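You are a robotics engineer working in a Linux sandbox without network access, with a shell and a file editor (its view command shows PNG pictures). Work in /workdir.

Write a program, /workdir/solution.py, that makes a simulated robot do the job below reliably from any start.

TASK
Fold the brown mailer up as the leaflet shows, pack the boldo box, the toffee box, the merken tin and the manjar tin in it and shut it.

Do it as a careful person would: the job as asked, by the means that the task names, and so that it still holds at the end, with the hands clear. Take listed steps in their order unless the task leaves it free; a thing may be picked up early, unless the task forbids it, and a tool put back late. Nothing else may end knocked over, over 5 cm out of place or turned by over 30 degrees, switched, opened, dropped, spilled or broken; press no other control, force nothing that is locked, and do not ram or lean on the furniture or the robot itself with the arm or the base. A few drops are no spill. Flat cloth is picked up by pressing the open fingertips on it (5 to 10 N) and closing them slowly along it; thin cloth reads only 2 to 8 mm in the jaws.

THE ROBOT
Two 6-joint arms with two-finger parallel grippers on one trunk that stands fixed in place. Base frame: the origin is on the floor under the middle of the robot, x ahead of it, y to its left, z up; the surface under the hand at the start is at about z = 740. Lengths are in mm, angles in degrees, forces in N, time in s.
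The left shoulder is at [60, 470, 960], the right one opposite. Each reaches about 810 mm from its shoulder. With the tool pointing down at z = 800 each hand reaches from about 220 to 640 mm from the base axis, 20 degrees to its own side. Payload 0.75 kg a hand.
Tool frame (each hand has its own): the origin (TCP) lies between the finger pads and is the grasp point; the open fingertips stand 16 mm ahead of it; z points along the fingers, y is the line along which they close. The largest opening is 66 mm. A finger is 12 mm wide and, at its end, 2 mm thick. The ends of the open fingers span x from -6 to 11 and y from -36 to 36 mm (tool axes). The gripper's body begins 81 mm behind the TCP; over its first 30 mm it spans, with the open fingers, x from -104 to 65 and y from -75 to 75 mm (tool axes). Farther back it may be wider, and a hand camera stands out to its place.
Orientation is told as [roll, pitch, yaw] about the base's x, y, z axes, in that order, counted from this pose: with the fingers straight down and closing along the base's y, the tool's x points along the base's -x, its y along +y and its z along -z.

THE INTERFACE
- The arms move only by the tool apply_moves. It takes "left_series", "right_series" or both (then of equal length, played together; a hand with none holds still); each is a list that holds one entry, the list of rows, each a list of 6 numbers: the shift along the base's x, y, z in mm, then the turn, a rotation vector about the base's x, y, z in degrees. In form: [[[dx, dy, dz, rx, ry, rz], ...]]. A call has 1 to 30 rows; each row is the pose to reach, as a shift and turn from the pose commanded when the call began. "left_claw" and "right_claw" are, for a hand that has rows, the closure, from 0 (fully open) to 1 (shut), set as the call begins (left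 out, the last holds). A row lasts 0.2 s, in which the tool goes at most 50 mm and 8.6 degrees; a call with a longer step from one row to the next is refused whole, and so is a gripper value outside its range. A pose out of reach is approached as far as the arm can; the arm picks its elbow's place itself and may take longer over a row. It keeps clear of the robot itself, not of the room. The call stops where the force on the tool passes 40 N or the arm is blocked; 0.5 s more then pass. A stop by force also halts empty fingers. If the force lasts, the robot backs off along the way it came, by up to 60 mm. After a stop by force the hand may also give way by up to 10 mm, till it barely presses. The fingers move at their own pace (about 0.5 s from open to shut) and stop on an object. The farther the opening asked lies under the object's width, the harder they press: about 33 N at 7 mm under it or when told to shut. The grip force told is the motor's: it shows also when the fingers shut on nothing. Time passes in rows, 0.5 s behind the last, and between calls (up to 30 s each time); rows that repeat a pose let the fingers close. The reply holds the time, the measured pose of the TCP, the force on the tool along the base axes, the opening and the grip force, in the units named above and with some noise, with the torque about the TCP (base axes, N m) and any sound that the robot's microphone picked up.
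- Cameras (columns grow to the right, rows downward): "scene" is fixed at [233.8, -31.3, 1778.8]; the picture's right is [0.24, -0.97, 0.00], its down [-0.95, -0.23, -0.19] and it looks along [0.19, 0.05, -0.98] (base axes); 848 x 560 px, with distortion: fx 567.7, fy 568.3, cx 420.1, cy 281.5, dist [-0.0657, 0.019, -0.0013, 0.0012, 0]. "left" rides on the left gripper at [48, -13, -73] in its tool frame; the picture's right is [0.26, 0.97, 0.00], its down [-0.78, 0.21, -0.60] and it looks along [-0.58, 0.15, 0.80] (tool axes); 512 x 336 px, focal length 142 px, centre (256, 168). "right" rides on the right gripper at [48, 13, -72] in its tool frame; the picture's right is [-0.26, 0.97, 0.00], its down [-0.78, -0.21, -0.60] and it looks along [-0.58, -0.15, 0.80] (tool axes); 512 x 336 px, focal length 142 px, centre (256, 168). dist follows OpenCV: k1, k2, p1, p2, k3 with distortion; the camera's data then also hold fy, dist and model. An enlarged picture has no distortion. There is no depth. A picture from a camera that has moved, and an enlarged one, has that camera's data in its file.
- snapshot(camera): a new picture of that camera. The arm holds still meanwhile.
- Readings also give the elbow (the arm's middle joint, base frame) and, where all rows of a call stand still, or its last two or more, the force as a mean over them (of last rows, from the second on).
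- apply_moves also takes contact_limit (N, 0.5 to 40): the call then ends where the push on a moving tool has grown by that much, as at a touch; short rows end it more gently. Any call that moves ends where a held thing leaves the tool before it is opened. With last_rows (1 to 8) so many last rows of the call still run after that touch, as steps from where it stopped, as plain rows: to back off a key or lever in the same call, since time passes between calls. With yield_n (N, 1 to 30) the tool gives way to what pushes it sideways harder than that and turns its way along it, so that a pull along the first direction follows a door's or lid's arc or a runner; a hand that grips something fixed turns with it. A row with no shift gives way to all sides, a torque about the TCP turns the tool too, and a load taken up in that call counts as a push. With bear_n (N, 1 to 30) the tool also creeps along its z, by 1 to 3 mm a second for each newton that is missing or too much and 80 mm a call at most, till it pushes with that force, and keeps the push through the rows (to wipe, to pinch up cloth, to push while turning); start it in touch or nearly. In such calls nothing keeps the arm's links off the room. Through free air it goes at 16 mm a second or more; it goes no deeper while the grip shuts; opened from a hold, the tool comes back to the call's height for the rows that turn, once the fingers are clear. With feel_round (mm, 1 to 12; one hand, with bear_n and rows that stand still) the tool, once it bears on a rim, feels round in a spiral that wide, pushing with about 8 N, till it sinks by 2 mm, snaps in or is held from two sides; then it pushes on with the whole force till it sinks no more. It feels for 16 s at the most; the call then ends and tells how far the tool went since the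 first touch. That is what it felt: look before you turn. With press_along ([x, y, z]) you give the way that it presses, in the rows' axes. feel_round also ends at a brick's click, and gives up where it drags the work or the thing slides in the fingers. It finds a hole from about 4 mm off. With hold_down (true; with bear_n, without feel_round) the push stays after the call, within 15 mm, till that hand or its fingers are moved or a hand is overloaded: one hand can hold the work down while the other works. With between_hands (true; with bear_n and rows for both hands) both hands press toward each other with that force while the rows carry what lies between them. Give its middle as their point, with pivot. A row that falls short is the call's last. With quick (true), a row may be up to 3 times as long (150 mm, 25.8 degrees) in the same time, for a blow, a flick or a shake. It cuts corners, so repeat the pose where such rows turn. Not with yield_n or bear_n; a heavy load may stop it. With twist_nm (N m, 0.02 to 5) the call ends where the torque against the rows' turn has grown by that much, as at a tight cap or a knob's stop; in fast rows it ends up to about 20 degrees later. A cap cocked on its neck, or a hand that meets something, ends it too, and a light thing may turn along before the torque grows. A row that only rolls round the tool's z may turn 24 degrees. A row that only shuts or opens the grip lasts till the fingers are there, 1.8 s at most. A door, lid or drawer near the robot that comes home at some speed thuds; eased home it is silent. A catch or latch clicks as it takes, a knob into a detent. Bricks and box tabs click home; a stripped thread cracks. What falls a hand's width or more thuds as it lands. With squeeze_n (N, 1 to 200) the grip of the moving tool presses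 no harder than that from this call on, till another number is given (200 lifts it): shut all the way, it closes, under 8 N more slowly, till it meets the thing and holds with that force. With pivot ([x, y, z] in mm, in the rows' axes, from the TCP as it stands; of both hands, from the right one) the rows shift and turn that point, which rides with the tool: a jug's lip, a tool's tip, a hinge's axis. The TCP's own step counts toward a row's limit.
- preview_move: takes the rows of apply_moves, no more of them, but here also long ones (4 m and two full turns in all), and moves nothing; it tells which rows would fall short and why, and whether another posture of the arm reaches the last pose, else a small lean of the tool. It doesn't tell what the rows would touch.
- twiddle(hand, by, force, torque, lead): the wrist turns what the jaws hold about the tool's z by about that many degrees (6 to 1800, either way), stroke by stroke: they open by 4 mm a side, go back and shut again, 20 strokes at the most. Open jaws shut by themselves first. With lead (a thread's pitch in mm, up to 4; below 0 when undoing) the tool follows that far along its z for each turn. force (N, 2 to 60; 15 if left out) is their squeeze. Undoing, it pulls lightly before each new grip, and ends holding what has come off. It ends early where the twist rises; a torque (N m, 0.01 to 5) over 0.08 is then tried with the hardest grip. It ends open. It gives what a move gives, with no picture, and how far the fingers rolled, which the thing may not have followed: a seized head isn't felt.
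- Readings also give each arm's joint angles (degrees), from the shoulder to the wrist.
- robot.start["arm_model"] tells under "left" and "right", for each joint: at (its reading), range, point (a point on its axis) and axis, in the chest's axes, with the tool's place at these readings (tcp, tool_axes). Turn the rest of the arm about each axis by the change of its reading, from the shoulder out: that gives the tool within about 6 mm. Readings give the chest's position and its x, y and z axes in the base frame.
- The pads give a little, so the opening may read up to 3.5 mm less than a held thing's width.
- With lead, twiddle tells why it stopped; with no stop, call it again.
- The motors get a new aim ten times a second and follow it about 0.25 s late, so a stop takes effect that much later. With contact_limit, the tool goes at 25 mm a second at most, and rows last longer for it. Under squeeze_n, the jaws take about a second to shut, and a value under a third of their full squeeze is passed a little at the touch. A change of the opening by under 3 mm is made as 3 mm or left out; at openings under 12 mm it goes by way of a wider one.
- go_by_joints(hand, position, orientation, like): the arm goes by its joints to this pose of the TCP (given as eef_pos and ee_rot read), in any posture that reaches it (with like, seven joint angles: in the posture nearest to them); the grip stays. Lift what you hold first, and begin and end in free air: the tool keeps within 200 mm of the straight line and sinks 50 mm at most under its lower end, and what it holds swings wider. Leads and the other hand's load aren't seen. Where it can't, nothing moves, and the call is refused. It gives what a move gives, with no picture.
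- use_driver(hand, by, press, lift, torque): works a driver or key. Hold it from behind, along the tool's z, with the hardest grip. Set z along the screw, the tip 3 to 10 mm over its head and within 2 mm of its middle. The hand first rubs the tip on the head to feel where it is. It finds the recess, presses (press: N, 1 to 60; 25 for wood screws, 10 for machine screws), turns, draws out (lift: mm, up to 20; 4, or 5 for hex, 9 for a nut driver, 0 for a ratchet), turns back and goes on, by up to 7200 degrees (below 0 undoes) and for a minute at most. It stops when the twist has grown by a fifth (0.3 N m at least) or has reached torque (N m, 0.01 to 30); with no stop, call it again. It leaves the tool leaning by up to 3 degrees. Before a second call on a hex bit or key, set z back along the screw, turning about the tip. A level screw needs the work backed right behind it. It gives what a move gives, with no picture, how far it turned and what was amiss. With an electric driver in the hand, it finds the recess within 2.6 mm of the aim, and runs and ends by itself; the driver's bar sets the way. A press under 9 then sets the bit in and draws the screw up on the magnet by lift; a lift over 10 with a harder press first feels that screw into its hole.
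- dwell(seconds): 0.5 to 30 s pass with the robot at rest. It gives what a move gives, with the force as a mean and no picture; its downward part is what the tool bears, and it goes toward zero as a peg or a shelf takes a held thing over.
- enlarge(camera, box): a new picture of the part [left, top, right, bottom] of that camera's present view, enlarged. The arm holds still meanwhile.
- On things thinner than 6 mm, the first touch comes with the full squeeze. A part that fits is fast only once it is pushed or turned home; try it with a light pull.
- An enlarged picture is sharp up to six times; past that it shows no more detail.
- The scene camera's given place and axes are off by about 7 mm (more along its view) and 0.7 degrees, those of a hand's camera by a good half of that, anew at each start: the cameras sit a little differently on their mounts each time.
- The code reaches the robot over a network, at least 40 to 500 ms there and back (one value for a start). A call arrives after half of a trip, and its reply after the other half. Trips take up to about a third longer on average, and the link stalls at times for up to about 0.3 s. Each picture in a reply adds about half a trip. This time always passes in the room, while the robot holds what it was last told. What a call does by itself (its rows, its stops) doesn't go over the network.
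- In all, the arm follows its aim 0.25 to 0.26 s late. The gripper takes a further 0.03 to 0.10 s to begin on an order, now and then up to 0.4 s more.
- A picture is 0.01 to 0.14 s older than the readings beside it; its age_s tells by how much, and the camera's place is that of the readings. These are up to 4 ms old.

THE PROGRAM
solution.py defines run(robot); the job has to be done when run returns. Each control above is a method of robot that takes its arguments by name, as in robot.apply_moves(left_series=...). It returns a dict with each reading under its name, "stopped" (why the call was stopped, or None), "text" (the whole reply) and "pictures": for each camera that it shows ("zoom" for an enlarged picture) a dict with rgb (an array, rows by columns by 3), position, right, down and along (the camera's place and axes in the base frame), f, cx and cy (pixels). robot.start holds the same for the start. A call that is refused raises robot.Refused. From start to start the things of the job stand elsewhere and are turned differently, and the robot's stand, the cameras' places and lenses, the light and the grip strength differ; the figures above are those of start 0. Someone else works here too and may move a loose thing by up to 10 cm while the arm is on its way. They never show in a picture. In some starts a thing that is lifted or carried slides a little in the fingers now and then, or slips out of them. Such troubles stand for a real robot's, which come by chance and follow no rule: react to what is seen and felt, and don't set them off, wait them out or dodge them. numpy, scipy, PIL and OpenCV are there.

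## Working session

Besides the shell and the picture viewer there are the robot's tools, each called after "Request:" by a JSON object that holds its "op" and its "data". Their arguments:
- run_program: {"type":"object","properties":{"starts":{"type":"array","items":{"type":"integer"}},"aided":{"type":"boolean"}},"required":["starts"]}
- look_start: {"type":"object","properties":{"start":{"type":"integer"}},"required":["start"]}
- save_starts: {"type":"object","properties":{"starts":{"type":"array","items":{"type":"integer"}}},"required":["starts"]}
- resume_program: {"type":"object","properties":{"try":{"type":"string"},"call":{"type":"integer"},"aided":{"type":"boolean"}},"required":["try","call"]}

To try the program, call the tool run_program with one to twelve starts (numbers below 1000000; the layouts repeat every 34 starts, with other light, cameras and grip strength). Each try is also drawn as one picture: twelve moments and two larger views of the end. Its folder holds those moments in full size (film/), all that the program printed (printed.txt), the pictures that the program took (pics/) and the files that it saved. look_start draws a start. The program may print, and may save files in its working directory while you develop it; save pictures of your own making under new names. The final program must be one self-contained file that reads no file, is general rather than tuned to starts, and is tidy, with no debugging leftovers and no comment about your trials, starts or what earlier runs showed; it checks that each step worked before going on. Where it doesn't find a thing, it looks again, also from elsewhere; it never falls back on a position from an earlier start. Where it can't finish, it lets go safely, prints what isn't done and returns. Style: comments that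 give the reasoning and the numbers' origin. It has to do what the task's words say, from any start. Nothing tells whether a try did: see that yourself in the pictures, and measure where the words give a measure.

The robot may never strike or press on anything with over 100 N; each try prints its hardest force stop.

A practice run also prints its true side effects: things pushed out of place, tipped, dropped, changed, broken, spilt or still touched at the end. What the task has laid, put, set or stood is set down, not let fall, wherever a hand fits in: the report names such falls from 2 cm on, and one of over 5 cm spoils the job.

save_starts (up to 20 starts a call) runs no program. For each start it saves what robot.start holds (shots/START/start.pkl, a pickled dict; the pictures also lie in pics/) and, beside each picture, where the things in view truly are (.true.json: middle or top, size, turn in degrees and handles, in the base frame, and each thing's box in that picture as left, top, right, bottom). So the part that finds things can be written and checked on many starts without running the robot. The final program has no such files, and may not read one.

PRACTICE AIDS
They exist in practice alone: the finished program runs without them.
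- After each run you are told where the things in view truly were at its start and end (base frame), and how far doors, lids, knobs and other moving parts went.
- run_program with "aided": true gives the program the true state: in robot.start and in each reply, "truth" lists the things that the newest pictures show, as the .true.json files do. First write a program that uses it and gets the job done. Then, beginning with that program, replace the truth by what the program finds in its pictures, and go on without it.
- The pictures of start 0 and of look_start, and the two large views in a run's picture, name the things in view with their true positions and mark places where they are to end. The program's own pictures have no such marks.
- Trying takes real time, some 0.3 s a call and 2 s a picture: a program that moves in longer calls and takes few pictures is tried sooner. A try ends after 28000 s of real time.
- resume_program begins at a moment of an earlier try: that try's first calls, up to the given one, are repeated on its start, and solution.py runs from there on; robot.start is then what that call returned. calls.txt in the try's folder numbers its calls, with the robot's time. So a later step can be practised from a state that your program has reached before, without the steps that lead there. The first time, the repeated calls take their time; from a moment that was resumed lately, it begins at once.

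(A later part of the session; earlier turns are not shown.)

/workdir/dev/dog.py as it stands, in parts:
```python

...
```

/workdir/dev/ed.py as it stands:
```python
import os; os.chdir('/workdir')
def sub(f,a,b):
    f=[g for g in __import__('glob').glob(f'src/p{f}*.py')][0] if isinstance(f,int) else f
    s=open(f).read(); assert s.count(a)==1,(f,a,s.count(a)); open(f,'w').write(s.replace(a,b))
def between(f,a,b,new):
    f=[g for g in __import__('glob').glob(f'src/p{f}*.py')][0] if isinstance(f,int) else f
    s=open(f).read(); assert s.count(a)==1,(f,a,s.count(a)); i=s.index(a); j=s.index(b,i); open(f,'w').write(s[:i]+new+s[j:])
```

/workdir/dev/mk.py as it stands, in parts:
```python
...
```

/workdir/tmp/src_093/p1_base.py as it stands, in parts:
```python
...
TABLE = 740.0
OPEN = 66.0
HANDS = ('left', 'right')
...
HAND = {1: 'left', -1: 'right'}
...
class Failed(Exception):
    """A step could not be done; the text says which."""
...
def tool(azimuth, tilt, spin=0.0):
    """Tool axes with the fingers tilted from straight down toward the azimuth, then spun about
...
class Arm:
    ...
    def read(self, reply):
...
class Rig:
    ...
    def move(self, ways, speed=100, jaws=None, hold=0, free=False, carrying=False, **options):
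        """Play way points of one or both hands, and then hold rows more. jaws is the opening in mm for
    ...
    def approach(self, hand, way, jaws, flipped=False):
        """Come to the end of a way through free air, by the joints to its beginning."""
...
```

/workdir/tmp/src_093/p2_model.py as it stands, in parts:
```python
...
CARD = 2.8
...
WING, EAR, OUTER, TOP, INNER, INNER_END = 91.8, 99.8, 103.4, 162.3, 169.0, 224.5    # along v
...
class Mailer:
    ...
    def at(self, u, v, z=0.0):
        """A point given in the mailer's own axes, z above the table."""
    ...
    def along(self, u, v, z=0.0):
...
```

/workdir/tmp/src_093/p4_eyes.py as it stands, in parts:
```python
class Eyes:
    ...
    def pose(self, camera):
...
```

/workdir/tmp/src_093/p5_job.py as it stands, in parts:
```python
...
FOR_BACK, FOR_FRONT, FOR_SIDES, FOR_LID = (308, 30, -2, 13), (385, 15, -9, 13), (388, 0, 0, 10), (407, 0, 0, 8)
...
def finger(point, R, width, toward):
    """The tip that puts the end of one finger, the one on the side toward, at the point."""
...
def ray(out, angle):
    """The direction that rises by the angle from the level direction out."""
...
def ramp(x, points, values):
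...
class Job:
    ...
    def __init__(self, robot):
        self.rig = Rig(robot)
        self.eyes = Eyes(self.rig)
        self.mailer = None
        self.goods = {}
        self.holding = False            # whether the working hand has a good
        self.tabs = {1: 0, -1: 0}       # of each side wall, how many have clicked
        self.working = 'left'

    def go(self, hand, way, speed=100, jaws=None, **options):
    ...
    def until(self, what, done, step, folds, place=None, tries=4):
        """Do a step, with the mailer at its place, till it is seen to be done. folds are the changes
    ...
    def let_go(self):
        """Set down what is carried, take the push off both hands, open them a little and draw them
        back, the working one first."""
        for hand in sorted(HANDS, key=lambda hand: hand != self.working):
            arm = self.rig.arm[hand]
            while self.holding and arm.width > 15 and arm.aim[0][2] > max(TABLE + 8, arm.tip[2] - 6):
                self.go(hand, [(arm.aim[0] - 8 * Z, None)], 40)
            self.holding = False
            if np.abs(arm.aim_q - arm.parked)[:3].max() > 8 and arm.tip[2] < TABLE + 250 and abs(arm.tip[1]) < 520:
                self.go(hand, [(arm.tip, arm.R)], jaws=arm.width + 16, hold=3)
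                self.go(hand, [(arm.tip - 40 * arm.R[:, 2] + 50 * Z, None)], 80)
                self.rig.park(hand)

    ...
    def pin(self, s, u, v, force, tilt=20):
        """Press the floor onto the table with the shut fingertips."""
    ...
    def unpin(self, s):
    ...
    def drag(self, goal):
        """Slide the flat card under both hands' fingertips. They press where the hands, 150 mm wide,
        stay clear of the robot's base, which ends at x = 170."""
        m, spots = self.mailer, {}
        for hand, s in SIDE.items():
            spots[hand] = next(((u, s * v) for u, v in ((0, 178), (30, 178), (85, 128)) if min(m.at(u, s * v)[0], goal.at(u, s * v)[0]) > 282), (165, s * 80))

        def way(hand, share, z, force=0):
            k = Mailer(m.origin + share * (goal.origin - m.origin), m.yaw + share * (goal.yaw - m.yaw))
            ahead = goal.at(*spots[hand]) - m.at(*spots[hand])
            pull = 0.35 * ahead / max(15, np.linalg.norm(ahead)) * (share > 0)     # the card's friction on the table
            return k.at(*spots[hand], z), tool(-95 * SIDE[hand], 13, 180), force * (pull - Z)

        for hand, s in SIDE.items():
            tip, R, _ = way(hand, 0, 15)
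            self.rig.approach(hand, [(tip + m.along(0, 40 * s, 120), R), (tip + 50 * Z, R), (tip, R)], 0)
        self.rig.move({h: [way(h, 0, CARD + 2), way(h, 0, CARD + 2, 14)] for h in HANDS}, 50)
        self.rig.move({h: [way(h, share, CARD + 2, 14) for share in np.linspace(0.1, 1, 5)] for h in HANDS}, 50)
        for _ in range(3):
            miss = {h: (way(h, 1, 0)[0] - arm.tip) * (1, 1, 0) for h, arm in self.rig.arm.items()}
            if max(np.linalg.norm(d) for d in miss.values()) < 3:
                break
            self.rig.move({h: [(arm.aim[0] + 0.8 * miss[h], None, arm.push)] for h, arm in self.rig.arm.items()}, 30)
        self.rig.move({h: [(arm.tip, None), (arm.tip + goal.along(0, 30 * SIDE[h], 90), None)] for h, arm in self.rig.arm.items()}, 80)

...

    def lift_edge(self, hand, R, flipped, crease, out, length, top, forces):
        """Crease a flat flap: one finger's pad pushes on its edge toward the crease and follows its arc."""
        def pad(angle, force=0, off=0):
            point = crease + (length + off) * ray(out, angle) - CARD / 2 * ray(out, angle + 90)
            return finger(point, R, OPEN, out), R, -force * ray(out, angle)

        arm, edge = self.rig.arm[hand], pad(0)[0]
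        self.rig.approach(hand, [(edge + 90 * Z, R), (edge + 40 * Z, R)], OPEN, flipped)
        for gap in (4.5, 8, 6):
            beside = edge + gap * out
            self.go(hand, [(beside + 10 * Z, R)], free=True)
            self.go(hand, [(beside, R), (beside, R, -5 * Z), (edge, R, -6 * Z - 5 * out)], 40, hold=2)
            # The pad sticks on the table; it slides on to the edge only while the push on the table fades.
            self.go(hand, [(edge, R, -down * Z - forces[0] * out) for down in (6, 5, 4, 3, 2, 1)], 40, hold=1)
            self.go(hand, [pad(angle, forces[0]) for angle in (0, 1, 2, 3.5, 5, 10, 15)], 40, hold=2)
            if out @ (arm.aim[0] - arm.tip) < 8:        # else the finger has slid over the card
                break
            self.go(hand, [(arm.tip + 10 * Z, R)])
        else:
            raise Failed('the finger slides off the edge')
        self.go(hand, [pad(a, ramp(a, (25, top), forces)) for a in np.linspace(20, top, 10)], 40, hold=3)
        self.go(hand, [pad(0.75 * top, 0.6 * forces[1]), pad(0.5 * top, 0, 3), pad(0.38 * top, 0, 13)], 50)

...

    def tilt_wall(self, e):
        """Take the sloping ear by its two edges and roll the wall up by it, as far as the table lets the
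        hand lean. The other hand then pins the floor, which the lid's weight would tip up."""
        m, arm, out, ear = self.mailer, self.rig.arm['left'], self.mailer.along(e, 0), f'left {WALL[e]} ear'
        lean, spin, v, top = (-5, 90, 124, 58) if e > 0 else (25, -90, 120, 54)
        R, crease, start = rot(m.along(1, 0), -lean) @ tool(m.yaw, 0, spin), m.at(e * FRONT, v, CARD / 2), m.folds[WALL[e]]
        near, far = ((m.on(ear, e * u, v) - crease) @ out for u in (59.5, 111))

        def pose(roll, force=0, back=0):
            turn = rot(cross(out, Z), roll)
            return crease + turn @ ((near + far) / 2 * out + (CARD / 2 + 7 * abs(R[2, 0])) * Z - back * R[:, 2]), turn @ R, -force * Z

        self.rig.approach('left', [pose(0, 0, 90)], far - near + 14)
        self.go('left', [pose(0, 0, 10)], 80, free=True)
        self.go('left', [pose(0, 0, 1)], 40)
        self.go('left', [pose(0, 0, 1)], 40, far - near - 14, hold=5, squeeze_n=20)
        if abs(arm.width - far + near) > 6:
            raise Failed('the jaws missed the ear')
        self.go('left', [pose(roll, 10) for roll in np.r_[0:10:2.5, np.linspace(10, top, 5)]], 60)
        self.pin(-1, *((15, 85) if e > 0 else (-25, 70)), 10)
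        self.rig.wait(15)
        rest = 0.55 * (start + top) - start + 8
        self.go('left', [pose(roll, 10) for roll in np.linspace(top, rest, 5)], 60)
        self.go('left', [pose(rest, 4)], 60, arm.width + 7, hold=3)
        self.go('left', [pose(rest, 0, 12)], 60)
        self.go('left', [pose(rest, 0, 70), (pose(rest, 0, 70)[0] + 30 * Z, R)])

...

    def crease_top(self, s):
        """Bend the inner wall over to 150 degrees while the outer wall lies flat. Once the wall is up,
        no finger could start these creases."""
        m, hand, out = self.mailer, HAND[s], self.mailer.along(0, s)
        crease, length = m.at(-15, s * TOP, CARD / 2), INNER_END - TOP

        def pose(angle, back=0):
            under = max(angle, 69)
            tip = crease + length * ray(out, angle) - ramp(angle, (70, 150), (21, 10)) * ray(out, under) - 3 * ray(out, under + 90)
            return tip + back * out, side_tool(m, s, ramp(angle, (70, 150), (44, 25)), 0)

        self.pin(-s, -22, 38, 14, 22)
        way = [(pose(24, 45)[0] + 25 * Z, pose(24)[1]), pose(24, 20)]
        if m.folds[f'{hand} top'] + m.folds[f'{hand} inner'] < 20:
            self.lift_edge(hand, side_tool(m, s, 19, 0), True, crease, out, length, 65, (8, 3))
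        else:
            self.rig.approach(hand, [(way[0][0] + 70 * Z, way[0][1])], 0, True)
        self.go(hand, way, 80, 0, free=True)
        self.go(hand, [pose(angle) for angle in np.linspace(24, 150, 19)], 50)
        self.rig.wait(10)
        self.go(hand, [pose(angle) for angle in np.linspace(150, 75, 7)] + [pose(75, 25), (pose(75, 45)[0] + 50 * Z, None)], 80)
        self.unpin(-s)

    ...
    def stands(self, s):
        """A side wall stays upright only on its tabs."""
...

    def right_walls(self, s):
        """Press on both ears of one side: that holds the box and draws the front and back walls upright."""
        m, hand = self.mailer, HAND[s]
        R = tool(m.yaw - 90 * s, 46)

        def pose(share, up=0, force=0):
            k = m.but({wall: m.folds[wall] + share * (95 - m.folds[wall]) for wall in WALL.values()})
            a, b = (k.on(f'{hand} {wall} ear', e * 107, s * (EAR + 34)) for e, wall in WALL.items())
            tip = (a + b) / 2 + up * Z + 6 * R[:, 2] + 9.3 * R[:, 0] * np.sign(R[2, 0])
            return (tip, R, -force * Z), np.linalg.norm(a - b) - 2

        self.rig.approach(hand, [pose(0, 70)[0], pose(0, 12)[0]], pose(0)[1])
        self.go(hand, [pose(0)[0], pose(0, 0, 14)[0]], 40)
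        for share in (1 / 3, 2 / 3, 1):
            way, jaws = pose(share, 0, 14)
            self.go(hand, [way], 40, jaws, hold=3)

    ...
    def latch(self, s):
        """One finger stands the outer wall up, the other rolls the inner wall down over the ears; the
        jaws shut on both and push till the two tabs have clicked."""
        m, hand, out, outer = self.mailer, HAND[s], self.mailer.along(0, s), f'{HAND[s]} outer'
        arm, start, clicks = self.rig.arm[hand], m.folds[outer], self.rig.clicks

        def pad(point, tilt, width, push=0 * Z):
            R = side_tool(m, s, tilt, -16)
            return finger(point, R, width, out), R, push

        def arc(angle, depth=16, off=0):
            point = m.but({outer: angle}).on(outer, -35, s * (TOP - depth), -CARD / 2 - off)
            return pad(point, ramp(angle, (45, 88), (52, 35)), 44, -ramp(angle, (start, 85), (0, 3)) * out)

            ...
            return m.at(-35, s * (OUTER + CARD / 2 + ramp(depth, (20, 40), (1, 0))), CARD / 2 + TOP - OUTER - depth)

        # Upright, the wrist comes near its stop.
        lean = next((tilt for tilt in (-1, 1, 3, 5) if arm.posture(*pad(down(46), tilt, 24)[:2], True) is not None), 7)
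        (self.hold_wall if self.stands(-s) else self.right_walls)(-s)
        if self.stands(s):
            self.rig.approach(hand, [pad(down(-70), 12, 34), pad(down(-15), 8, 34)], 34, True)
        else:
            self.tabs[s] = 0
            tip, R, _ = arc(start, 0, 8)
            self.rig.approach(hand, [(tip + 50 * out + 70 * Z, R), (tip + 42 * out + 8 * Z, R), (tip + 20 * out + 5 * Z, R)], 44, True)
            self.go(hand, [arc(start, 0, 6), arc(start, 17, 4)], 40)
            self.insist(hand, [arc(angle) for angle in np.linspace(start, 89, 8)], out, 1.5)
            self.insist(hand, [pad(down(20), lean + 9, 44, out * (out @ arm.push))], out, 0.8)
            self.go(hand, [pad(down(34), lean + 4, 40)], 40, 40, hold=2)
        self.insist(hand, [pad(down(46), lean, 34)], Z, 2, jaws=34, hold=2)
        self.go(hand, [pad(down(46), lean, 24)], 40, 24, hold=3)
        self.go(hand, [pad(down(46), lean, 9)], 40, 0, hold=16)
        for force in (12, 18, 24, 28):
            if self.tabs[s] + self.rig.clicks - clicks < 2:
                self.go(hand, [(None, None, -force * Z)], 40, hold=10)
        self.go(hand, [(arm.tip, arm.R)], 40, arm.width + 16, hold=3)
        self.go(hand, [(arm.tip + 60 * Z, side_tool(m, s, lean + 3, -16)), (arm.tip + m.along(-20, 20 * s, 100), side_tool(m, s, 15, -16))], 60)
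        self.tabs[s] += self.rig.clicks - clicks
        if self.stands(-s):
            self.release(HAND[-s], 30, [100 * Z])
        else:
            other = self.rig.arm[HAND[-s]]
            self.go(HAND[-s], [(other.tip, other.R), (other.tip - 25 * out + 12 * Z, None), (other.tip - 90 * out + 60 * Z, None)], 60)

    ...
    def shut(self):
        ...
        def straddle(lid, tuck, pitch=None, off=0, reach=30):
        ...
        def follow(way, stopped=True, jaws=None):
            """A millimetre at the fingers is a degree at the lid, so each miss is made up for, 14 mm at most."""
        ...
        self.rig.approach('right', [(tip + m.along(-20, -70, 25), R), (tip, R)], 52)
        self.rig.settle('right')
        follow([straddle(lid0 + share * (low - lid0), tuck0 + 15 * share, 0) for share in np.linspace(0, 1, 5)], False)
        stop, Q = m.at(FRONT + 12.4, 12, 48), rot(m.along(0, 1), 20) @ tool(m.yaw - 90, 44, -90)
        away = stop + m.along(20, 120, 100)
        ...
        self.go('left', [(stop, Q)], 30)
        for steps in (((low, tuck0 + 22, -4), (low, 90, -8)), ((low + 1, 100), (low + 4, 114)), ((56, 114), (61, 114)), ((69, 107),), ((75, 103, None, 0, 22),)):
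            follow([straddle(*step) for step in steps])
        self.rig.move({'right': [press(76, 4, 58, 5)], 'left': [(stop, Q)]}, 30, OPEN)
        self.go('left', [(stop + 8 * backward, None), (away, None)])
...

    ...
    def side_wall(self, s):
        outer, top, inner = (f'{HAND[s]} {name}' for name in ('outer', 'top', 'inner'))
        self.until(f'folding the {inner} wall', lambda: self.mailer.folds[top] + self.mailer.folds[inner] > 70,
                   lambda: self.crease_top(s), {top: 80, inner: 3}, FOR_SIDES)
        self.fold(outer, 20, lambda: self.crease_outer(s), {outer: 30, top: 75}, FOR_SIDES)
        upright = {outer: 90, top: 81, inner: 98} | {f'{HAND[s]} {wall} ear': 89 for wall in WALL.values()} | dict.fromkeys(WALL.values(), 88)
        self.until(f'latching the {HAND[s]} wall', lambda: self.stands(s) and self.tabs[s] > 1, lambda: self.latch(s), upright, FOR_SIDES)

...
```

```bash
cd /workdir/dev && cat > /tmp/e.py <<'E'
exec(open('/workdir/dev/ed.py').read())
between(5,"    def lift_edge(","    def tilt_wall(",
'''    def lift_edge(self, s, crease, length, top):
        """Crease a flat flap: one finger's pad pushes on its edge toward the crease and follows its arc to
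        the angle top. The pad leans to get under the edge, and then stands up, or the edge would slide up it."""
        m, hand, out = self.mailer, HAND[s], self.mailer.along(0, s)
        arm = self.rig.arm[hand]

        def pad(angle, force=0, off=0):
            R = tool(m.yaw - 90 * s, ramp(angle, (10, 45), (8, -2)), -90 * s)
            point = crease + (length + off) * ray(out, angle) - CARD / 2 * ray(out, angle + 90)
            return finger(point, R, OPEN, out), R, -force * ray(out, angle)

        edge, R, _ = pad(0)
        self.rig.approach(hand, [(edge + 90 * Z, R), (edge + 40 * Z, R)], OPEN)
        for gap in (4.5, 8, 6):
            beside = edge + gap * out
            self.go(hand, [(beside + 10 * Z, R)], free=True)
            self.go(hand, [(beside, R), (beside, R, -5 * Z), (edge, R, -6 * Z - 5 * out)], 40, hold=2)
            # The pad sticks on the table; it slides on to the edge only while the push on the table fades.
            self.go(hand, [(edge, R, -down * Z - 8 * out) for down in (6, 5, 4, 3, 2, 1)], 40, hold=1)
            self.go(hand, [pad(angle, 8) for angle in (0, 1, 2, 3.5, 5, 10, 15)], 40, hold=2)
            if out @ (arm.aim[0] - arm.tip) < 8:        # else the finger has slid over the card
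                break
            self.go(hand, [(arm.tip + 10 * Z, R)])
        else:
            raise Failed('the finger slides off the edge')
        self.go(hand, [pad(angle, ramp(angle, (20, 65), (8, 5))) for angle in np.linspace(20, top, 10)], 40, hold=12)
        self.go(hand, [pad(0.75 * top, 3), pad(0.5 * top, 0, 3), pad(0.38 * top, 0, 13)], 50)
        self.go(hand, [(arm.aim[0] + 70 * Z, None)])

    def lift_ear(self, e):
        """Give the left ear of a flat wall a slope, so that the jaws can take it."""
        self.pin(-1, 70 if e > 0 else -50, 60, 14)
        self.lift_edge(1, self.mailer.at(80 * e, EAR, CARD / 2), 51.2, 51)
        self.unpin(-1)

''')
sub(5,'''    def crease_top(self, s):
''','''    def lift_inner(self, s):
        """Give the flat inner wall a slope, so that the fingers get under it."""
        self.pin(-s, -22, 38, 14, 22)
        self.lift_edge(s, self.mailer.at(-20, s * TOP, CARD / 2), INNER_END - TOP, 65)
        self.unpin(-s)

    def crease_top(self, s):
''')
between(5,"        way = [(pose(24, 45)[0] + 25 * Z","        self.go(hand, [pose(angle) for angle in np.linspace(24, 150",
'''        tip, R = pose(24, 45)
        self.rig.approach(hand, [(tip + 95 * Z, R), (tip + 25 * Z, R)], 0, True)
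        self.go(hand, [pose(24, 20)], 80, free=True)
''')
sub(5,'''        self.until(f'folding the {inner} wall', lambda: self.mailer.folds[top] + self.mailer.folds[inner] > 70,
                   lambda: self.crease_top(s), {top: 80, inner: 3}, FOR_SIDES)
''','''        for least, step, expected in ((20, self.lift_inner, 30), (70, self.crease_top, 80)):
            self.until(f'folding the {inner} wall', lambda: self.mailer.folds[top] + self.mailer.folds[inner] > least,
                       lambda: step(s), {top: expected, inner: 3}, FOR_SIDES)
''')
# latch
sub(5,"        self.tabs = {1: 0, -1: 0}       # of each side wall, how many have clicked\n","        self.earlier_clicks = 0         # those heard before the last side wall was raised\n")
sub(5,"        arm, start, clicks = self.rig.arm[hand], m.folds[outer], self.rig.clicks\n","        arm, start = self.rig.arm[hand], m.folds[outer]\n")
sub(5,"            self.tabs[s] = 0\n","            self.earlier_clicks = self.rig.clicks\n")
between(5,"        for force in (12, 18, 24, 28):","        self.go(hand, [(arm.tip + 60 * Z, side_tool",
'''        for force in (12, 18, 24, 28, 32):
            if not self.clicked():
                self.go(hand, [(None, None, -force * Z)], 40, hold=10)
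        self.go(hand, [(None, None)], 40, hold=2)
        self.go(hand, [(arm.tip, arm.R)], 40, arm.width + 16, hold=3)
''')
sub(5,"        self.tabs[s] += self.rig.clicks - clicks\n","")
sub(5,"self.stands(s) and self.tabs[s] > 1","self.stands(s) and self.clicked()")
sub(5,'''    def right_walls(self, s):
''','''    def clicked(self):
        """Whether both tabs of the side wall in hand have been heard."""
        return self.rig.clicks - self.earlier_clicks > 1

    def right_walls(self, s):
''')
sub(5,'''                self.go(hand, [(arm.tip, arm.R)], jaws=arm.width + 16, hold=3)
''','''                self.go(hand, [(arm.tip, arm.R)], hold=2)
                self.go(hand, [(None, None)], jaws=arm.width + 16, hold=3)
''')
# drag
sub(5,"        self.rig.move({h: [way(h, share, CARD + 2, 14) for share in np.linspace(0.1, 1, 5)] for h in HANDS}, 50)\n",
'''        felt = {h: arm.tip[2] - TABLE for h, arm in self.rig.arm.items()}      # the first calibration leaves some mm
        self.rig.move({h: [way(h, share, felt[h], 14) for share in (0, 0.1, 0.3, 0.5, 0.75, 1)] for h in HANDS}, 50)
''')
# shut
sub(5,"        for steps in (((low, tuck0 + 22, -4), (low, 90, -8)), ((low + 1, 100), (low + 4, 114)), ((56, 114), (61, 114)), ((69, 107),), ((75, 103, None, 0, 22),)):\n            follow([straddle(*step) for step in steps])\n",
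'''        follow([straddle(low, tuck0 + 22, -4), straddle(low, 90, -8)])
        # The tuck passes the front wall's top at a lid angle of 63 degrees; 3 mm too deep do no harm.
        for steps in (((low + 1, 100), (low + 4, 114)), ((57, 114),), ((62, 114),), ((69, 107),)):
            follow([straddle(lid, tuck, off=-3) for lid, tuck in steps])
        follow([straddle(75, 103, reach=22)])
''')
E
python3 /tmp/e.py && python3 mk.py LIMIT=4000 TRUST=True && FULL=1 timeout 500 python3 dry.py 11 | grep -E "lift_|crease_top|^[0-9A-Z]|Error"
```

```text
The mailer is folded, packed and shut.
11 {'swing': 277, 'snapshot': 35, 'enlarge': 90, 'move': 323, 'dwell': 17} rows 1998
   lift_inner/pin:1174 l {'rail/lid': 4, 'rail/left wing': 4}
   lift_inner/pin:1175 l {'rail/lid': 4, 'rail/left wing': 4}
   lift_inner/unpin:1179 l {'rail/lid': 4, 'rail/left wing': 4}
   crease_top/pin:1174 l {'rail/lid': 4, 'rail/left wing': 4}
   crease_top/pin:1175 l {'rail/lid': 4, 'rail/left wing': 4}
   crease_top/unpin:1179 l {'rail/lid': 4, 'rail/left wing': 4}
```

```bash
cd /workdir/dev && python3 mk.py LIMIT=4000 TRUST=True SNAP="('shut','lift_edge')" && cp -r ../src ../tmp/src_094
```

```text
(no output)
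```

Request:
{"op": "run_program", "data": {"starts": [6,7,11,17,18,19,21,24,26,27,28,29], "aided": true}}

```text
start 6: the program ran to its end; ended at 1773 s after 873 calls; force stops 0; side effects: none; picture: runs/094_start6/film.png
truly, at the start (base frame, mm): brown mailer middle [270.0, 22.0, 741.0], turned -77.0 degrees; boldo box middle [429.0, 362.0, 755.0], turned -2.0 degrees; brown mailer inside top [274.0, 23.0, 743.0], turned -77.0 degrees; toffee box middle [470.0, 234.0, 751.0], turned 134.0 degrees; merken tin middle [499.0, -197.0, 755.0], turned 103.0 degrees; manjar tin middle [456.0, -286.0, 755.0], turned 149.0 degrees; brown mailer left back ear middle [324.0, 163.0, 741.0], turned to 0.0 degrees (shut 90.0, open 0.0); brown mailer left outer wall middle [240.0, 151.0, 741.0], turned to -0.0 degrees (shut 90.0, open 0.0); brown mailer left wall top middle [232.0, 183.0, 741.0], turned to 0.0 degrees (shut 90.0, open 0.0); brown mailer left lid wing middle [411.0, 171.0, 741.0], turned to 0.0 degrees (shut 90.0, open 0.0); brown mailer back wall middle [354.0, 41.0, 741.0], turned to -0.0 degrees (shut 90.0, open 0.0); brown mailer left inner wall middle [225.0, 215.0, 741.0], turned to 0.0 degrees (shut 90.0, open 0.0); brown mailer lid middle [436.0, 60.0, 741.0], turned to -0.0 degrees (shut 90.0, open 0.0); brown mailer left front ear middle [159.0, 124.0, 741.0], turned to -0.0 degrees (shut 90.0, open 0.0); brown mailer right outer wall middle [300.0, -108.0, 741.0], turned to -0.0 degrees (shut 90.0, open 0.0); brown mailer right wall top middle [307.0, -140.0, 741.0], turned to 0.0 degrees (shut 90.0, open 0.0)
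truly, at the end (base frame, mm): brown mailer middle [400.0, -9.0, 741.0], turned -85.0 degrees; boldo box middle [401.0, 12.0, 758.0], turned -177.0 degrees; brown mailer right wall top middle [409.0, -109.0, 801.0], turned to 81.4 degrees (shut 90.0, open 0.0); brown mailer left wall top middle [392.0, 91.0, 801.0], turned to 82.7 degrees (shut 90.0, open 0.0); brown mailer right lid wing middle [409.0, -100.0, 776.0], turned to 91.7 degrees (shut 90.0, open 0.0); brown mailer right outer wall middle [409.0, -112.0, 771.0], turned to 89.6 degrees (shut 90.0, open 0.0); brown mailer right front ear middle [377.0, -111.0, 770.0], turned to 89.5 degrees (shut 90.0, open 0.0); brown mailer right inner wall middle [409.0, -105.0, 773.0], turned to 97.8 degrees (shut 90.0, open 0.0); brown mailer left lid wing middle [393.0, 82.0, 777.0], turned to 91.0 degrees (shut 90.0, open 0.0); brown mailer left outer wall middle [392.0, 94.0, 771.0], turned to 89.6 degrees (shut 90.0, open 0.0); brown mailer left inner wall middle [392.0, 87.0, 772.0], turned to 96.5 degrees (shut 90.0, open 0.0); brown mailer left front ear middle [360.0, 88.0, 770.0], turned to 89.5 degrees (shut 90.0, open 0.0); brown mailer lid middle [401.0, -9.0, 798.0], turned to 91.1 degrees (shut 90.0, open 0.0); brown mailer front wall middle [344.0, -14.0, 771.0], turned to 89.1 degrees (shut 90.0, open 0.0); brown mailer tuck flap middle [347.0, -13.0, 770.0], turned to 88.4 degrees (shut 90.0, open 0.0); brown mailer back wall middle [456.0, -4.0, 771.0], turned to 91.3 degrees (shut 90.0, open 0.0)
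truly, parts that move: brown mailer left back ear turns from 90 (shut) to 0 (open) degrees: 0 at the start, -1 to 136.8 on the way, 89.5 at the end; brown mailer left outer wall turns from 90 (shut) to 0 (open) degrees: -0 at the start, -0.5 to 90.3 on the way, 89.6 at the end; brown mailer left wall top turns from 90 (shut) to 0 (open) degrees: 0 at the start, -0.3 to 119.7 on the way, 82.7 at the end; brown mailer left lid wing turns from 90 (shut) to 0 (open) degrees: 0 at the start, 0 to 152.3 on the way, 91 at the end; brown mailer back wall turns from 90 (shut) to 0 (open) degrees: -0 at the start, -0 to 137.1 on the way, 91.3 at the end; brown mailer left inner wall turns from 90 (shut) to 0 (open) degrees: 0 at the start, 0 to 108.9 on the way, 96.5 at the end; brown mailer lid turns from 90 (shut) to 0 (open) degrees: -0 at the start, -1.8 to 91.1 on the way, 91.1 at the end; brown mailer left front ear turns from 90 (shut) to 0 (open) degrees: -0 at the start, -0.3 to 134.7 on the way, 89.5 at the end
packing the merken tin: the move was stopped: stopped in row 11 (right hand): the held thing left the tool; the commanded pose is now the measured one; looking again
The mailer is folded, packed and shut.

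start 7: the program ran to its end; ended at 2011 s after 980 calls; force stops 1, the hardest at 40 N; side effects: none; picture: runs/094_start7/film.png
truly, at the start (base frame, mm): brown mailer middle [309.0, -96.0, 741.0], turned -87.0 degrees; boldo box middle [482.0, 172.0, 755.0], turned -95.0 degrees; brown mailer inside top [313.0, -96.0, 743.0], turned -87.0 degrees; toffee box middle [318.0, 315.0, 751.0], turned -118.0 degrees; merken tin middle [538.0, -390.0, 755.0], turned -109.0 degrees; manjar tin middle [548.0, -212.0, 755.0], turned -35.0 degrees; brown mailer left inner wall middle [299.0, 102.0, 742.0], turned to -0.0 degrees (shut 90.0, open 0.0); brown mailer left wall top middle [301.0, 70.0, 742.0], turned to -0.0 degrees (shut 90.0, open 0.0); brown mailer left outer wall middle [303.0, 37.0, 742.0], turned to -0.0 degrees (shut 90.0, open 0.0); brown mailer right back ear middle [400.0, -216.0, 741.0], turned to 0.0 degrees (shut 90.0, open 0.0); brown mailer left back ear middle [388.0, 33.0, 741.0], turned to 0.0 degrees (shut 90.0, open 0.0); brown mailer right inner wall middle [319.0, -294.0, 741.0], turned to 0.0 degrees (shut 90.0, open 0.0); brown mailer right wall top middle [318.0, -262.0, 741.0], turned to 0.0 degrees (shut 90.0, open 0.0); brown mailer right lid wing middle [486.0, -201.0, 741.0], turned to 0.0 degrees (shut 90.0, open 0.0); brown mailer right outer wall middle [316.0, -229.0, 741.0], turned to 0.0 degrees (shut 90.0, open 0.0); brown mailer left front ear middle [219.0, 24.0, 742.0], turned to -0.0 degrees (shut 90.0, open 0.0)
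truly, at the end (base frame, mm): brown mailer middle [398.0, 5.0, 741.0], turned -85.0 degrees; boldo box middle [403.0, 25.0, 758.0], turned -178.0 degrees; brown mailer left wall top middle [390.0, 105.0, 801.0], turned to 87.8 degrees (shut 90.0, open 0.0); brown mailer right wall top middle [406.0, -95.0, 801.0], turned to 81.7 degrees (shut 90.0, open 0.0); brown mailer left lid wing middle [391.0, 96.0, 777.0], turned to 91.4 degrees (shut 90.0, open 0.0); brown mailer left outer wall middle [390.0, 108.0, 771.0], turned to 89.5 degrees (shut 90.0, open 0.0); brown mailer left inner wall middle [390.0, 101.0, 772.0], turned to 91.5 degrees (shut 90.0, open 0.0); brown mailer right lid wing middle [405.0, -87.0, 776.0], turned to 90.3 degrees (shut 90.0, open 0.0); brown mailer right outer wall middle [406.0, -98.0, 771.0], turned to 89.6 degrees (shut 90.0, open 0.0); brown mailer right front ear middle [374.0, -97.0, 770.0], turned to 89.5 degrees (shut 90.0, open 0.0); brown mailer right inner wall middle [405.0, -91.0, 772.0], turned to 97.5 degrees (shut 90.0, open 0.0); brown mailer left front ear middle [358.0, 102.0, 770.0], turned to 89.5 degrees (shut 90.0, open 0.0); brown mailer lid middle [398.0, 5.0, 798.0], turned to 91.1 degrees (shut 90.0, open 0.0); brown mailer front wall middle [341.0, 0.0, 771.0], turned to 89.1 degrees (shut 90.0, open 0.0); brown mailer tuck flap middle [344.0, 1.0, 770.0], turned to 88.4 degrees (shut 90.0, open 0.0); brown mailer back wall middle [454.0, 9.0, 771.0], turned to 91.3 degrees (shut 90.0, open 0.0)
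truly, parts that move: brown mailer left inner wall turns from 90 (shut) to 0 (open) degrees: -0 at the start, -0 to 102.8 on the way, 91.5 at the end; brown mailer left wall top turns from 90 (shut) to 0 (open) degrees: -0 at the start, -0.3 to 132.9 on the way, 87.8 at the end; brown mailer left outer wall turns from 90 (shut) to 0 (open) degrees: -0 at the start, -0.7 to 90 on the way, 89.5 at the end; brown mailer right back ear turns from 90 (shut) to 0 (open) degrees: 0 at the start, -1.2 to 138.1 on the way, 89.5 at the end; brown mailer left back ear turns from 90 (shut) to 0 (open) degrees: 0 at the start, -1.8 to 137.6 on the way, 89.5 at the end; brown mailer right inner wall turns from 90 (shut) to 0 (open) degrees: 0 at the start, -0.1 to 106 on the way, 97.5 at the end; brown mailer right wall top turns from 90 (shut) to 0 (open) degrees: 0 at the start, -0.6 to 133.2 on the way, 81.7 at the end; brown mailer right lid wing turns from 90 (shut) to 0 (open) degrees: 0 at the start, -0.2 to 151.1 on the way, 90.3 at the end
folding the right ears: the move was stopped: stopped in row 3 (right hand): the force on the tool passed its limit at 40 N (the readings are from after the stop); the commanded pose is now the measured one; looking again
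The mailer is folded, packed and shut.

start 11: the program ran to its end; ended at 1880 s after 841 calls; force stops 0; side effects: none; picture: runs/094_start11/film.png
truly, at the start (base frame, mm): brown mailer middle [384.0, 99.0, 741.0], turned -67.0 degrees; boldo box middle [527.0, 422.0, 755.0], turned 37.0 degrees; brown mailer inside top [387.0, 101.0, 743.0], turned -67.0 degrees; toffee box middle [656.0, 379.0, 751.0], turned -144.0 degrees; merken tin middle [498.0, -167.0, 755.0], turned 143.0 degrees; manjar tin middle [478.0, -317.0, 755.0], turned 85.0 degrees; brown mailer right front ear middle [354.0, -49.0, 741.0], turned to -0.0 degrees (shut 90.0, open 0.0); brown mailer right wall top middle [448.0, -53.0, 741.0], turned to 0.0 degrees (shut 90.0, open 0.0); brown mailer right outer wall middle [435.0, -23.0, 741.0], turned to -0.0 degrees (shut 90.0, open 0.0); brown mailer right inner wall middle [461.0, -83.0, 741.0], turned to 0.0 degrees (shut 90.0, open 0.0); brown mailer left back ear middle [413.0, 247.0, 741.0], turned to 0.0 degrees (shut 90.0, open 0.0); brown mailer front wall middle [305.0, 66.0, 741.0], turned to 0.0 degrees (shut 90.0, open 0.0); brown mailer left outer wall middle [332.0, 222.0, 741.0], turned to -0.0 degrees (shut 90.0, open 0.0); brown mailer left wall top middle [319.0, 252.0, 741.0], turned to 0.0 degrees (shut 90.0, open 0.0); brown mailer left lid wing middle [497.0, 271.0, 741.0], turned to 0.0 degrees (shut 90.0, open 0.0); brown mailer left inner wall middle [306.0, 282.0, 741.0], turned to 0.0 degrees (shut 90.0, open 0.0)
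truly, at the end (base frame, mm): brown mailer middle [396.0, -1.0, 741.0], turned -85.0 degrees; boldo box middle [394.0, 18.0, 758.0], turned 8.0 degrees; brown mailer left wall top middle [387.0, 99.0, 801.0], turned to 84.1 degrees (shut 90.0, open 0.0); brown mailer right wall top middle [405.0, -101.0, 801.0], turned to 81.3 degrees (shut 90.0, open 0.0); brown mailer left lid wing middle [388.0, 90.0, 777.0], turned to 91.9 degrees (shut 90.0, open 0.0); brown mailer left outer wall middle [387.0, 102.0, 771.0], turned to 89.6 degrees (shut 90.0, open 0.0); brown mailer right lid wing middle [405.0, -92.0, 776.0], turned to 91.3 degrees (shut 90.0, open 0.0); brown mailer right outer wall middle [405.0, -104.0, 771.0], turned to 89.6 degrees (shut 90.0, open 0.0); brown mailer right front ear middle [373.0, -103.0, 770.0], turned to 89.5 degrees (shut 90.0, open 0.0); brown mailer left inner wall middle [387.0, 95.0, 772.0], turned to 95.1 degrees (shut 90.0, open 0.0); brown mailer right inner wall middle [405.0, -97.0, 773.0], turned to 97.9 degrees (shut 90.0, open 0.0); brown mailer left front ear middle [355.0, 96.0, 770.0], turned to 89.5 degrees (shut 90.0, open 0.0); brown mailer lid middle [396.0, -1.0, 798.0], turned to 91.1 degrees (shut 90.0, open 0.0); brown mailer front wall middle [339.0, -6.0, 771.0], turned to 89.1 degrees (shut 90.0, open 0.0); brown mailer tuck flap middle [342.0, -6.0, 770.0], turned to 88.5 degrees (shut 90.0, open 0.0); brown mailer back wall middle [452.0, 4.0, 771.0], turned to 91.3 degrees (shut 90.0, open 0.0)
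truly, parts that move: brown mailer right front ear turns from 90 (shut) to 0 (open) degrees: -0 at the start, -1.3 to 135.5 on the way, 89.5 at the end; brown mailer right wall top turns from 90 (shut) to 0 (open) degrees: 0 at the start, -0.5 to 134.6 on the way, 81.3 at the end; brown mailer right outer wall turns from 90 (shut) to 0 (open) degrees: -0 at the start, -0 to 90 on the way, 89.6 at the end; brown mailer right inner wall turns from 90 (shut) to 0 (open) degrees: 0 at the start, -0.2 to 106.1 on the way, 97.9 at the end; brown mailer left back ear turns from 90 (shut) to 0 (open) degrees: 0 at the start, -1.7 to 138.4 on the way, 89.5 at the end; brown mailer front wall turns from 90 (shut) to 0 (open) degrees: 0 at the start, -0.1 to 137 on the way, 89.1 at the end; brown mailer left outer wall turns from 90 (shut) to 0 (open) degrees: -0 at the start, -0.8 to 90.1 on the way, 89.6 at the end; brown mailer left wall top turns from 90 (shut) to 0 (open) degrees: 0 at the start, -0.4 to 133.8 on the way, 84.1 at the end
The mailer is folded, packed and shut.

start 17: the program ran to its end; ended at 1599 s after 761 calls; force stops 0; side effects: none; picture: runs/094_start17/film.png
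truly, at the start (base frame, mm): brown mailer middle [323.0, 120.0, 741.0], turned -112.0 degrees; boldo box middle [545.0, 337.0, 755.0], turned 161.0 degrees; brown mailer inside top [327.0, 118.0, 743.0], turned -112.0 degrees; toffee box middle [393.0, 392.0, 751.0], turned -172.0 degrees; merken tin middle [335.0, -331.0, 755.0], turned 109.0 degrees; manjar tin middle [310.0, -199.0, 755.0], turned 62.0 degrees; brown mailer right back ear middle [356.0, -28.0, 741.0], turned to 0.0 degrees (shut 90.0, open 0.0); brown mailer right outer wall middle [274.0, -4.0, 741.0], turned to -0.0 degrees (shut 90.0, open 0.0); brown mailer right wall top middle [262.0, -35.0, 741.0], turned to 0.0 degrees (shut 90.0, open 0.0); brown mailer right lid wing middle [440.0, -49.0, 741.0], turned to 0.0 degrees (shut 90.0, open 0.0); brown mailer right inner wall middle [250.0, -65.0, 741.0], turned to 0.0 degrees (shut 90.0, open 0.0); brown mailer back wall middle [403.0, 88.0, 741.0], turned to -0.0 degrees (shut 90.0, open 0.0); brown mailer lid middle [482.0, 57.0, 741.0], turned to -0.0 degrees (shut 90.0, open 0.0); brown mailer right front ear middle [198.0, 35.0, 741.0], turned to -0.0 degrees (shut 90.0, open 0.0); brown mailer left front ear middle [291.0, 267.0, 741.0], turned to -0.0 degrees (shut 90.0, open 0.0); brown mailer left outer wall middle [372.0, 243.0, 741.0], turned to -0.0 degrees (shut 90.0, open 0.0)
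truly, at the end (base frame, mm): brown mailer middle [390.0, 9.0, 741.0], turned -90.0 degrees; boldo box middle [544.0, 432.0, 755.0], turned 161.0 degrees; brown mailer inside top [394.0, 9.0, 743.0], turned -90.0 degrees; toffee box middle [453.0, 374.0, 751.0], turned -171.0 degrees; merken tin middle [535.0, -453.0, 755.0], turned 109.0 degrees; manjar tin middle [478.0, -364.0, 755.0], turned 61.0 degrees; brown mailer left lid wing middle [449.0, 123.0, 856.0], turned to 0.0 degrees (shut 90.0, open 0.0); brown mailer right lid wing middle [450.0, -105.0, 856.0], turned to 0.0 degrees (shut 90.0, open 0.0); brown mailer right wall top middle [391.0, -132.0, 791.0], turned to 36.8 degrees (shut 90.0, open 0.0); brown mailer right inner wall middle [391.0, -103.0, 801.0], turned to 79.4 degrees (shut 90.0, open 0.0); brown mailer left wall top middle [389.0, 109.0, 800.0], turned to 94.8 degrees (shut 90.0, open 0.0); brown mailer tuck flap middle [452.0, 9.0, 936.0], turned to -0.0 degrees (shut 90.0, open 0.0); brown mailer left outer wall middle [389.0, 112.0, 771.0], turned to 89.6 degrees (shut 90.0, open 0.0); brown mailer left front ear middle [357.0, 109.0, 770.0], turned to 89.5 degrees (shut 90.0, open 0.0); brown mailer left inner wall middle [389.0, 106.0, 771.0], turned to 85.6 degrees (shut 90.0, open 0.0); brown mailer right outer wall middle [391.0, -113.0, 765.0], turned to 51.5 degrees (shut 90.0, open 0.0)
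truly, parts that move: brown mailer right back ear turns from 90 (shut) to 0 (open) degrees: 0 at the start, -1.3 to 135.8 on the way, 85.6 at the end; brown mailer right outer wall turns from 90 (shut) to 0 (open) degrees: -0 at the start, -0 to 90.5 on the way, 51.5 at the end; brown mailer right wall top turns from 90 (shut) to 0 (open) degrees: 0 at the start, -0.4 to 64.5 on the way, 36.8 at the end; brown mailer right lid wing turns from 90 (shut) to 0 (open) degrees: 0 at the start, 0 to 0.1 on the way, 0 at the end; brown mailer right inner wall turns from 90 (shut) to 0 (open) degrees: 0 at the start, 0 to 135.5 on the way, 79.4 at the end; brown mailer back wall turns from 90 (shut) to 0 (open) degrees: -0 at the start, -0 to 136.3 on the way, 88.7 at the end; brown mailer lid turns from 90 (shut) to 0 (open) degrees: -0 at the start, -0.9 to 0.3 on the way, -0.5 at the end; brown mailer right front ear turns from 90 (shut) to 0 (open) degrees: -0 at the start, -1.3 to 131.5 on the way, 85.7 at the end
Not done: the right wall, and all after it (latching the right wall did not work in 4 tries).

start 18: the program ran to its end; ended at 1964 s after 876 calls; force stops 0; side effects: none; picture: runs/094_start18/film.png
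truly, at the start (base frame, mm): brown mailer middle [291.0, 43.0, 741.0], turned -103.0 degrees; boldo box middle [465.0, 224.0, 755.0], turned -11.0 degrees; brown mailer inside top [295.0, 42.0, 743.0], turned -103.0 degrees; toffee box middle [329.0, 349.0, 751.0], turned 139.0 degrees; merken tin middle [583.0, -188.0, 755.0], turned -124.0 degrees; manjar tin middle [405.0, -208.0, 755.0], turned -101.0 degrees; brown mailer right back ear middle [345.0, -98.0, 741.0], turned to 0.0 degrees (shut 90.0, open 0.0); brown mailer right outer wall middle [260.0, -87.0, 741.0], turned to -0.0 degrees (shut 90.0, open 0.0); brown mailer right lid wing middle [431.0, -107.0, 741.0], turned to 0.0 degrees (shut 90.0, open 0.0); brown mailer back wall middle [375.0, 23.0, 741.0], turned to -0.0 degrees (shut 90.0, open 0.0); brown mailer right wall top middle [253.0, -119.0, 741.0], turned to 0.0 degrees (shut 90.0, open 0.0); brown mailer right inner wall middle [245.0, -150.0, 741.0], turned to 0.0 degrees (shut 90.0, open 0.0); brown mailer lid middle [457.0, 3.0, 741.0], turned to -0.0 degrees (shut 90.0, open 0.0); brown mailer right front ear middle [180.0, -59.0, 741.0], turned to -0.0 degrees (shut 90.0, open 0.0); brown mailer left inner wall middle [337.0, 235.0, 741.0], turned to 0.0 degrees (shut 90.0, open 0.0); brown mailer left wall top middle [329.0, 204.0, 741.0], turned to 0.0 degrees (shut 90.0, open 0.0)
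truly, at the end (base frame, mm): brown mailer middle [398.0, -3.0, 741.0], turned -85.0 degrees; boldo box middle [393.0, 14.0, 758.0], turned -175.0 degrees; brown mailer right wall top middle [406.0, -103.0, 801.0], turned to 81.9 degrees (shut 90.0, open 0.0); brown mailer left wall top middle [390.0, 96.0, 801.0], turned to 84.9 degrees (shut 90.0, open 0.0); brown mailer right lid wing middle [406.0, -96.0, 776.0], turned to 89.0 degrees (shut 90.0, open 0.0); brown mailer right outer wall middle [406.0, -107.0, 771.0], turned to 89.6 degrees (shut 90.0, open 0.0); brown mailer right front ear middle [374.0, -106.0, 770.0], turned to 89.5 degrees (shut 90.0, open 0.0); brown mailer right inner wall middle [406.0, -100.0, 772.0], turned to 97.4 degrees (shut 90.0, open 0.0); brown mailer left lid wing middle [391.0, 87.0, 777.0], turned to 92.0 degrees (shut 90.0, open 0.0); brown mailer left outer wall middle [389.0, 100.0, 771.0], turned to 89.5 degrees (shut 90.0, open 0.0); brown mailer left inner wall middle [390.0, 93.0, 772.0], turned to 94.4 degrees (shut 90.0, open 0.0); brown mailer left front ear middle [358.0, 94.0, 770.0], turned to 89.5 degrees (shut 90.0, open 0.0); brown mailer lid middle [398.0, -3.0, 798.0], turned to 91.1 degrees (shut 90.0, open 0.0); brown mailer front wall middle [341.0, -8.0, 771.0], turned to 89.1 degrees (shut 90.0, open 0.0); brown mailer tuck flap middle [344.0, -8.0, 770.0], turned to 88.4 degrees (shut 90.0, open 0.0); brown mailer back wall middle [454.0, 1.0, 771.0], turned to 91.3 degrees (shut 90.0, open 0.0)
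truly, parts that move: brown mailer right back ear turns from 90 (shut) to 0 (open) degrees: 0 at the start, -1.2 to 136.9 on the way, 89.5 at the end; brown mailer right outer wall turns from 90 (shut) to 0 (open) degrees: -0 at the start, -0 to 90 on the way, 89.6 at the end; brown mailer right lid wing turns from 90 (shut) to 0 (open) degrees: 0 at the start, 0 to 146.6 on the way, 89 at the end; brown mailer back wall turns from 90 (shut) to 0 (open) degrees: -0 at the start, -0 to 137 on the way, 91.3 at the end; brown mailer right wall top turns from 90 (shut) to 0 (open) degrees: 0 at the start, -0.3 to 134.6 on the way, 81.9 at the end; brown mailer right inner wall turns from 90 (shut) to 0 (open) degrees: 0 at the start, -0.1 to 106.2 on the way, 97.4 at the end; brown mailer lid turns from 90 (shut) to 0 (open) degrees: -0 at the start, -2.7 to 91.2 on the way, 91.1 at the end; brown mailer right front ear turns from 90 (shut) to 0 (open) degrees: -0 at the start, -1.3 to 135.4 on the way, 89.5 at the end
The mailer is folded, packed and shut.

start 19: the program ran to its end; ended at 1214 s after 676 calls; force stops 0; side effects: none; picture: runs/094_start19/film.png
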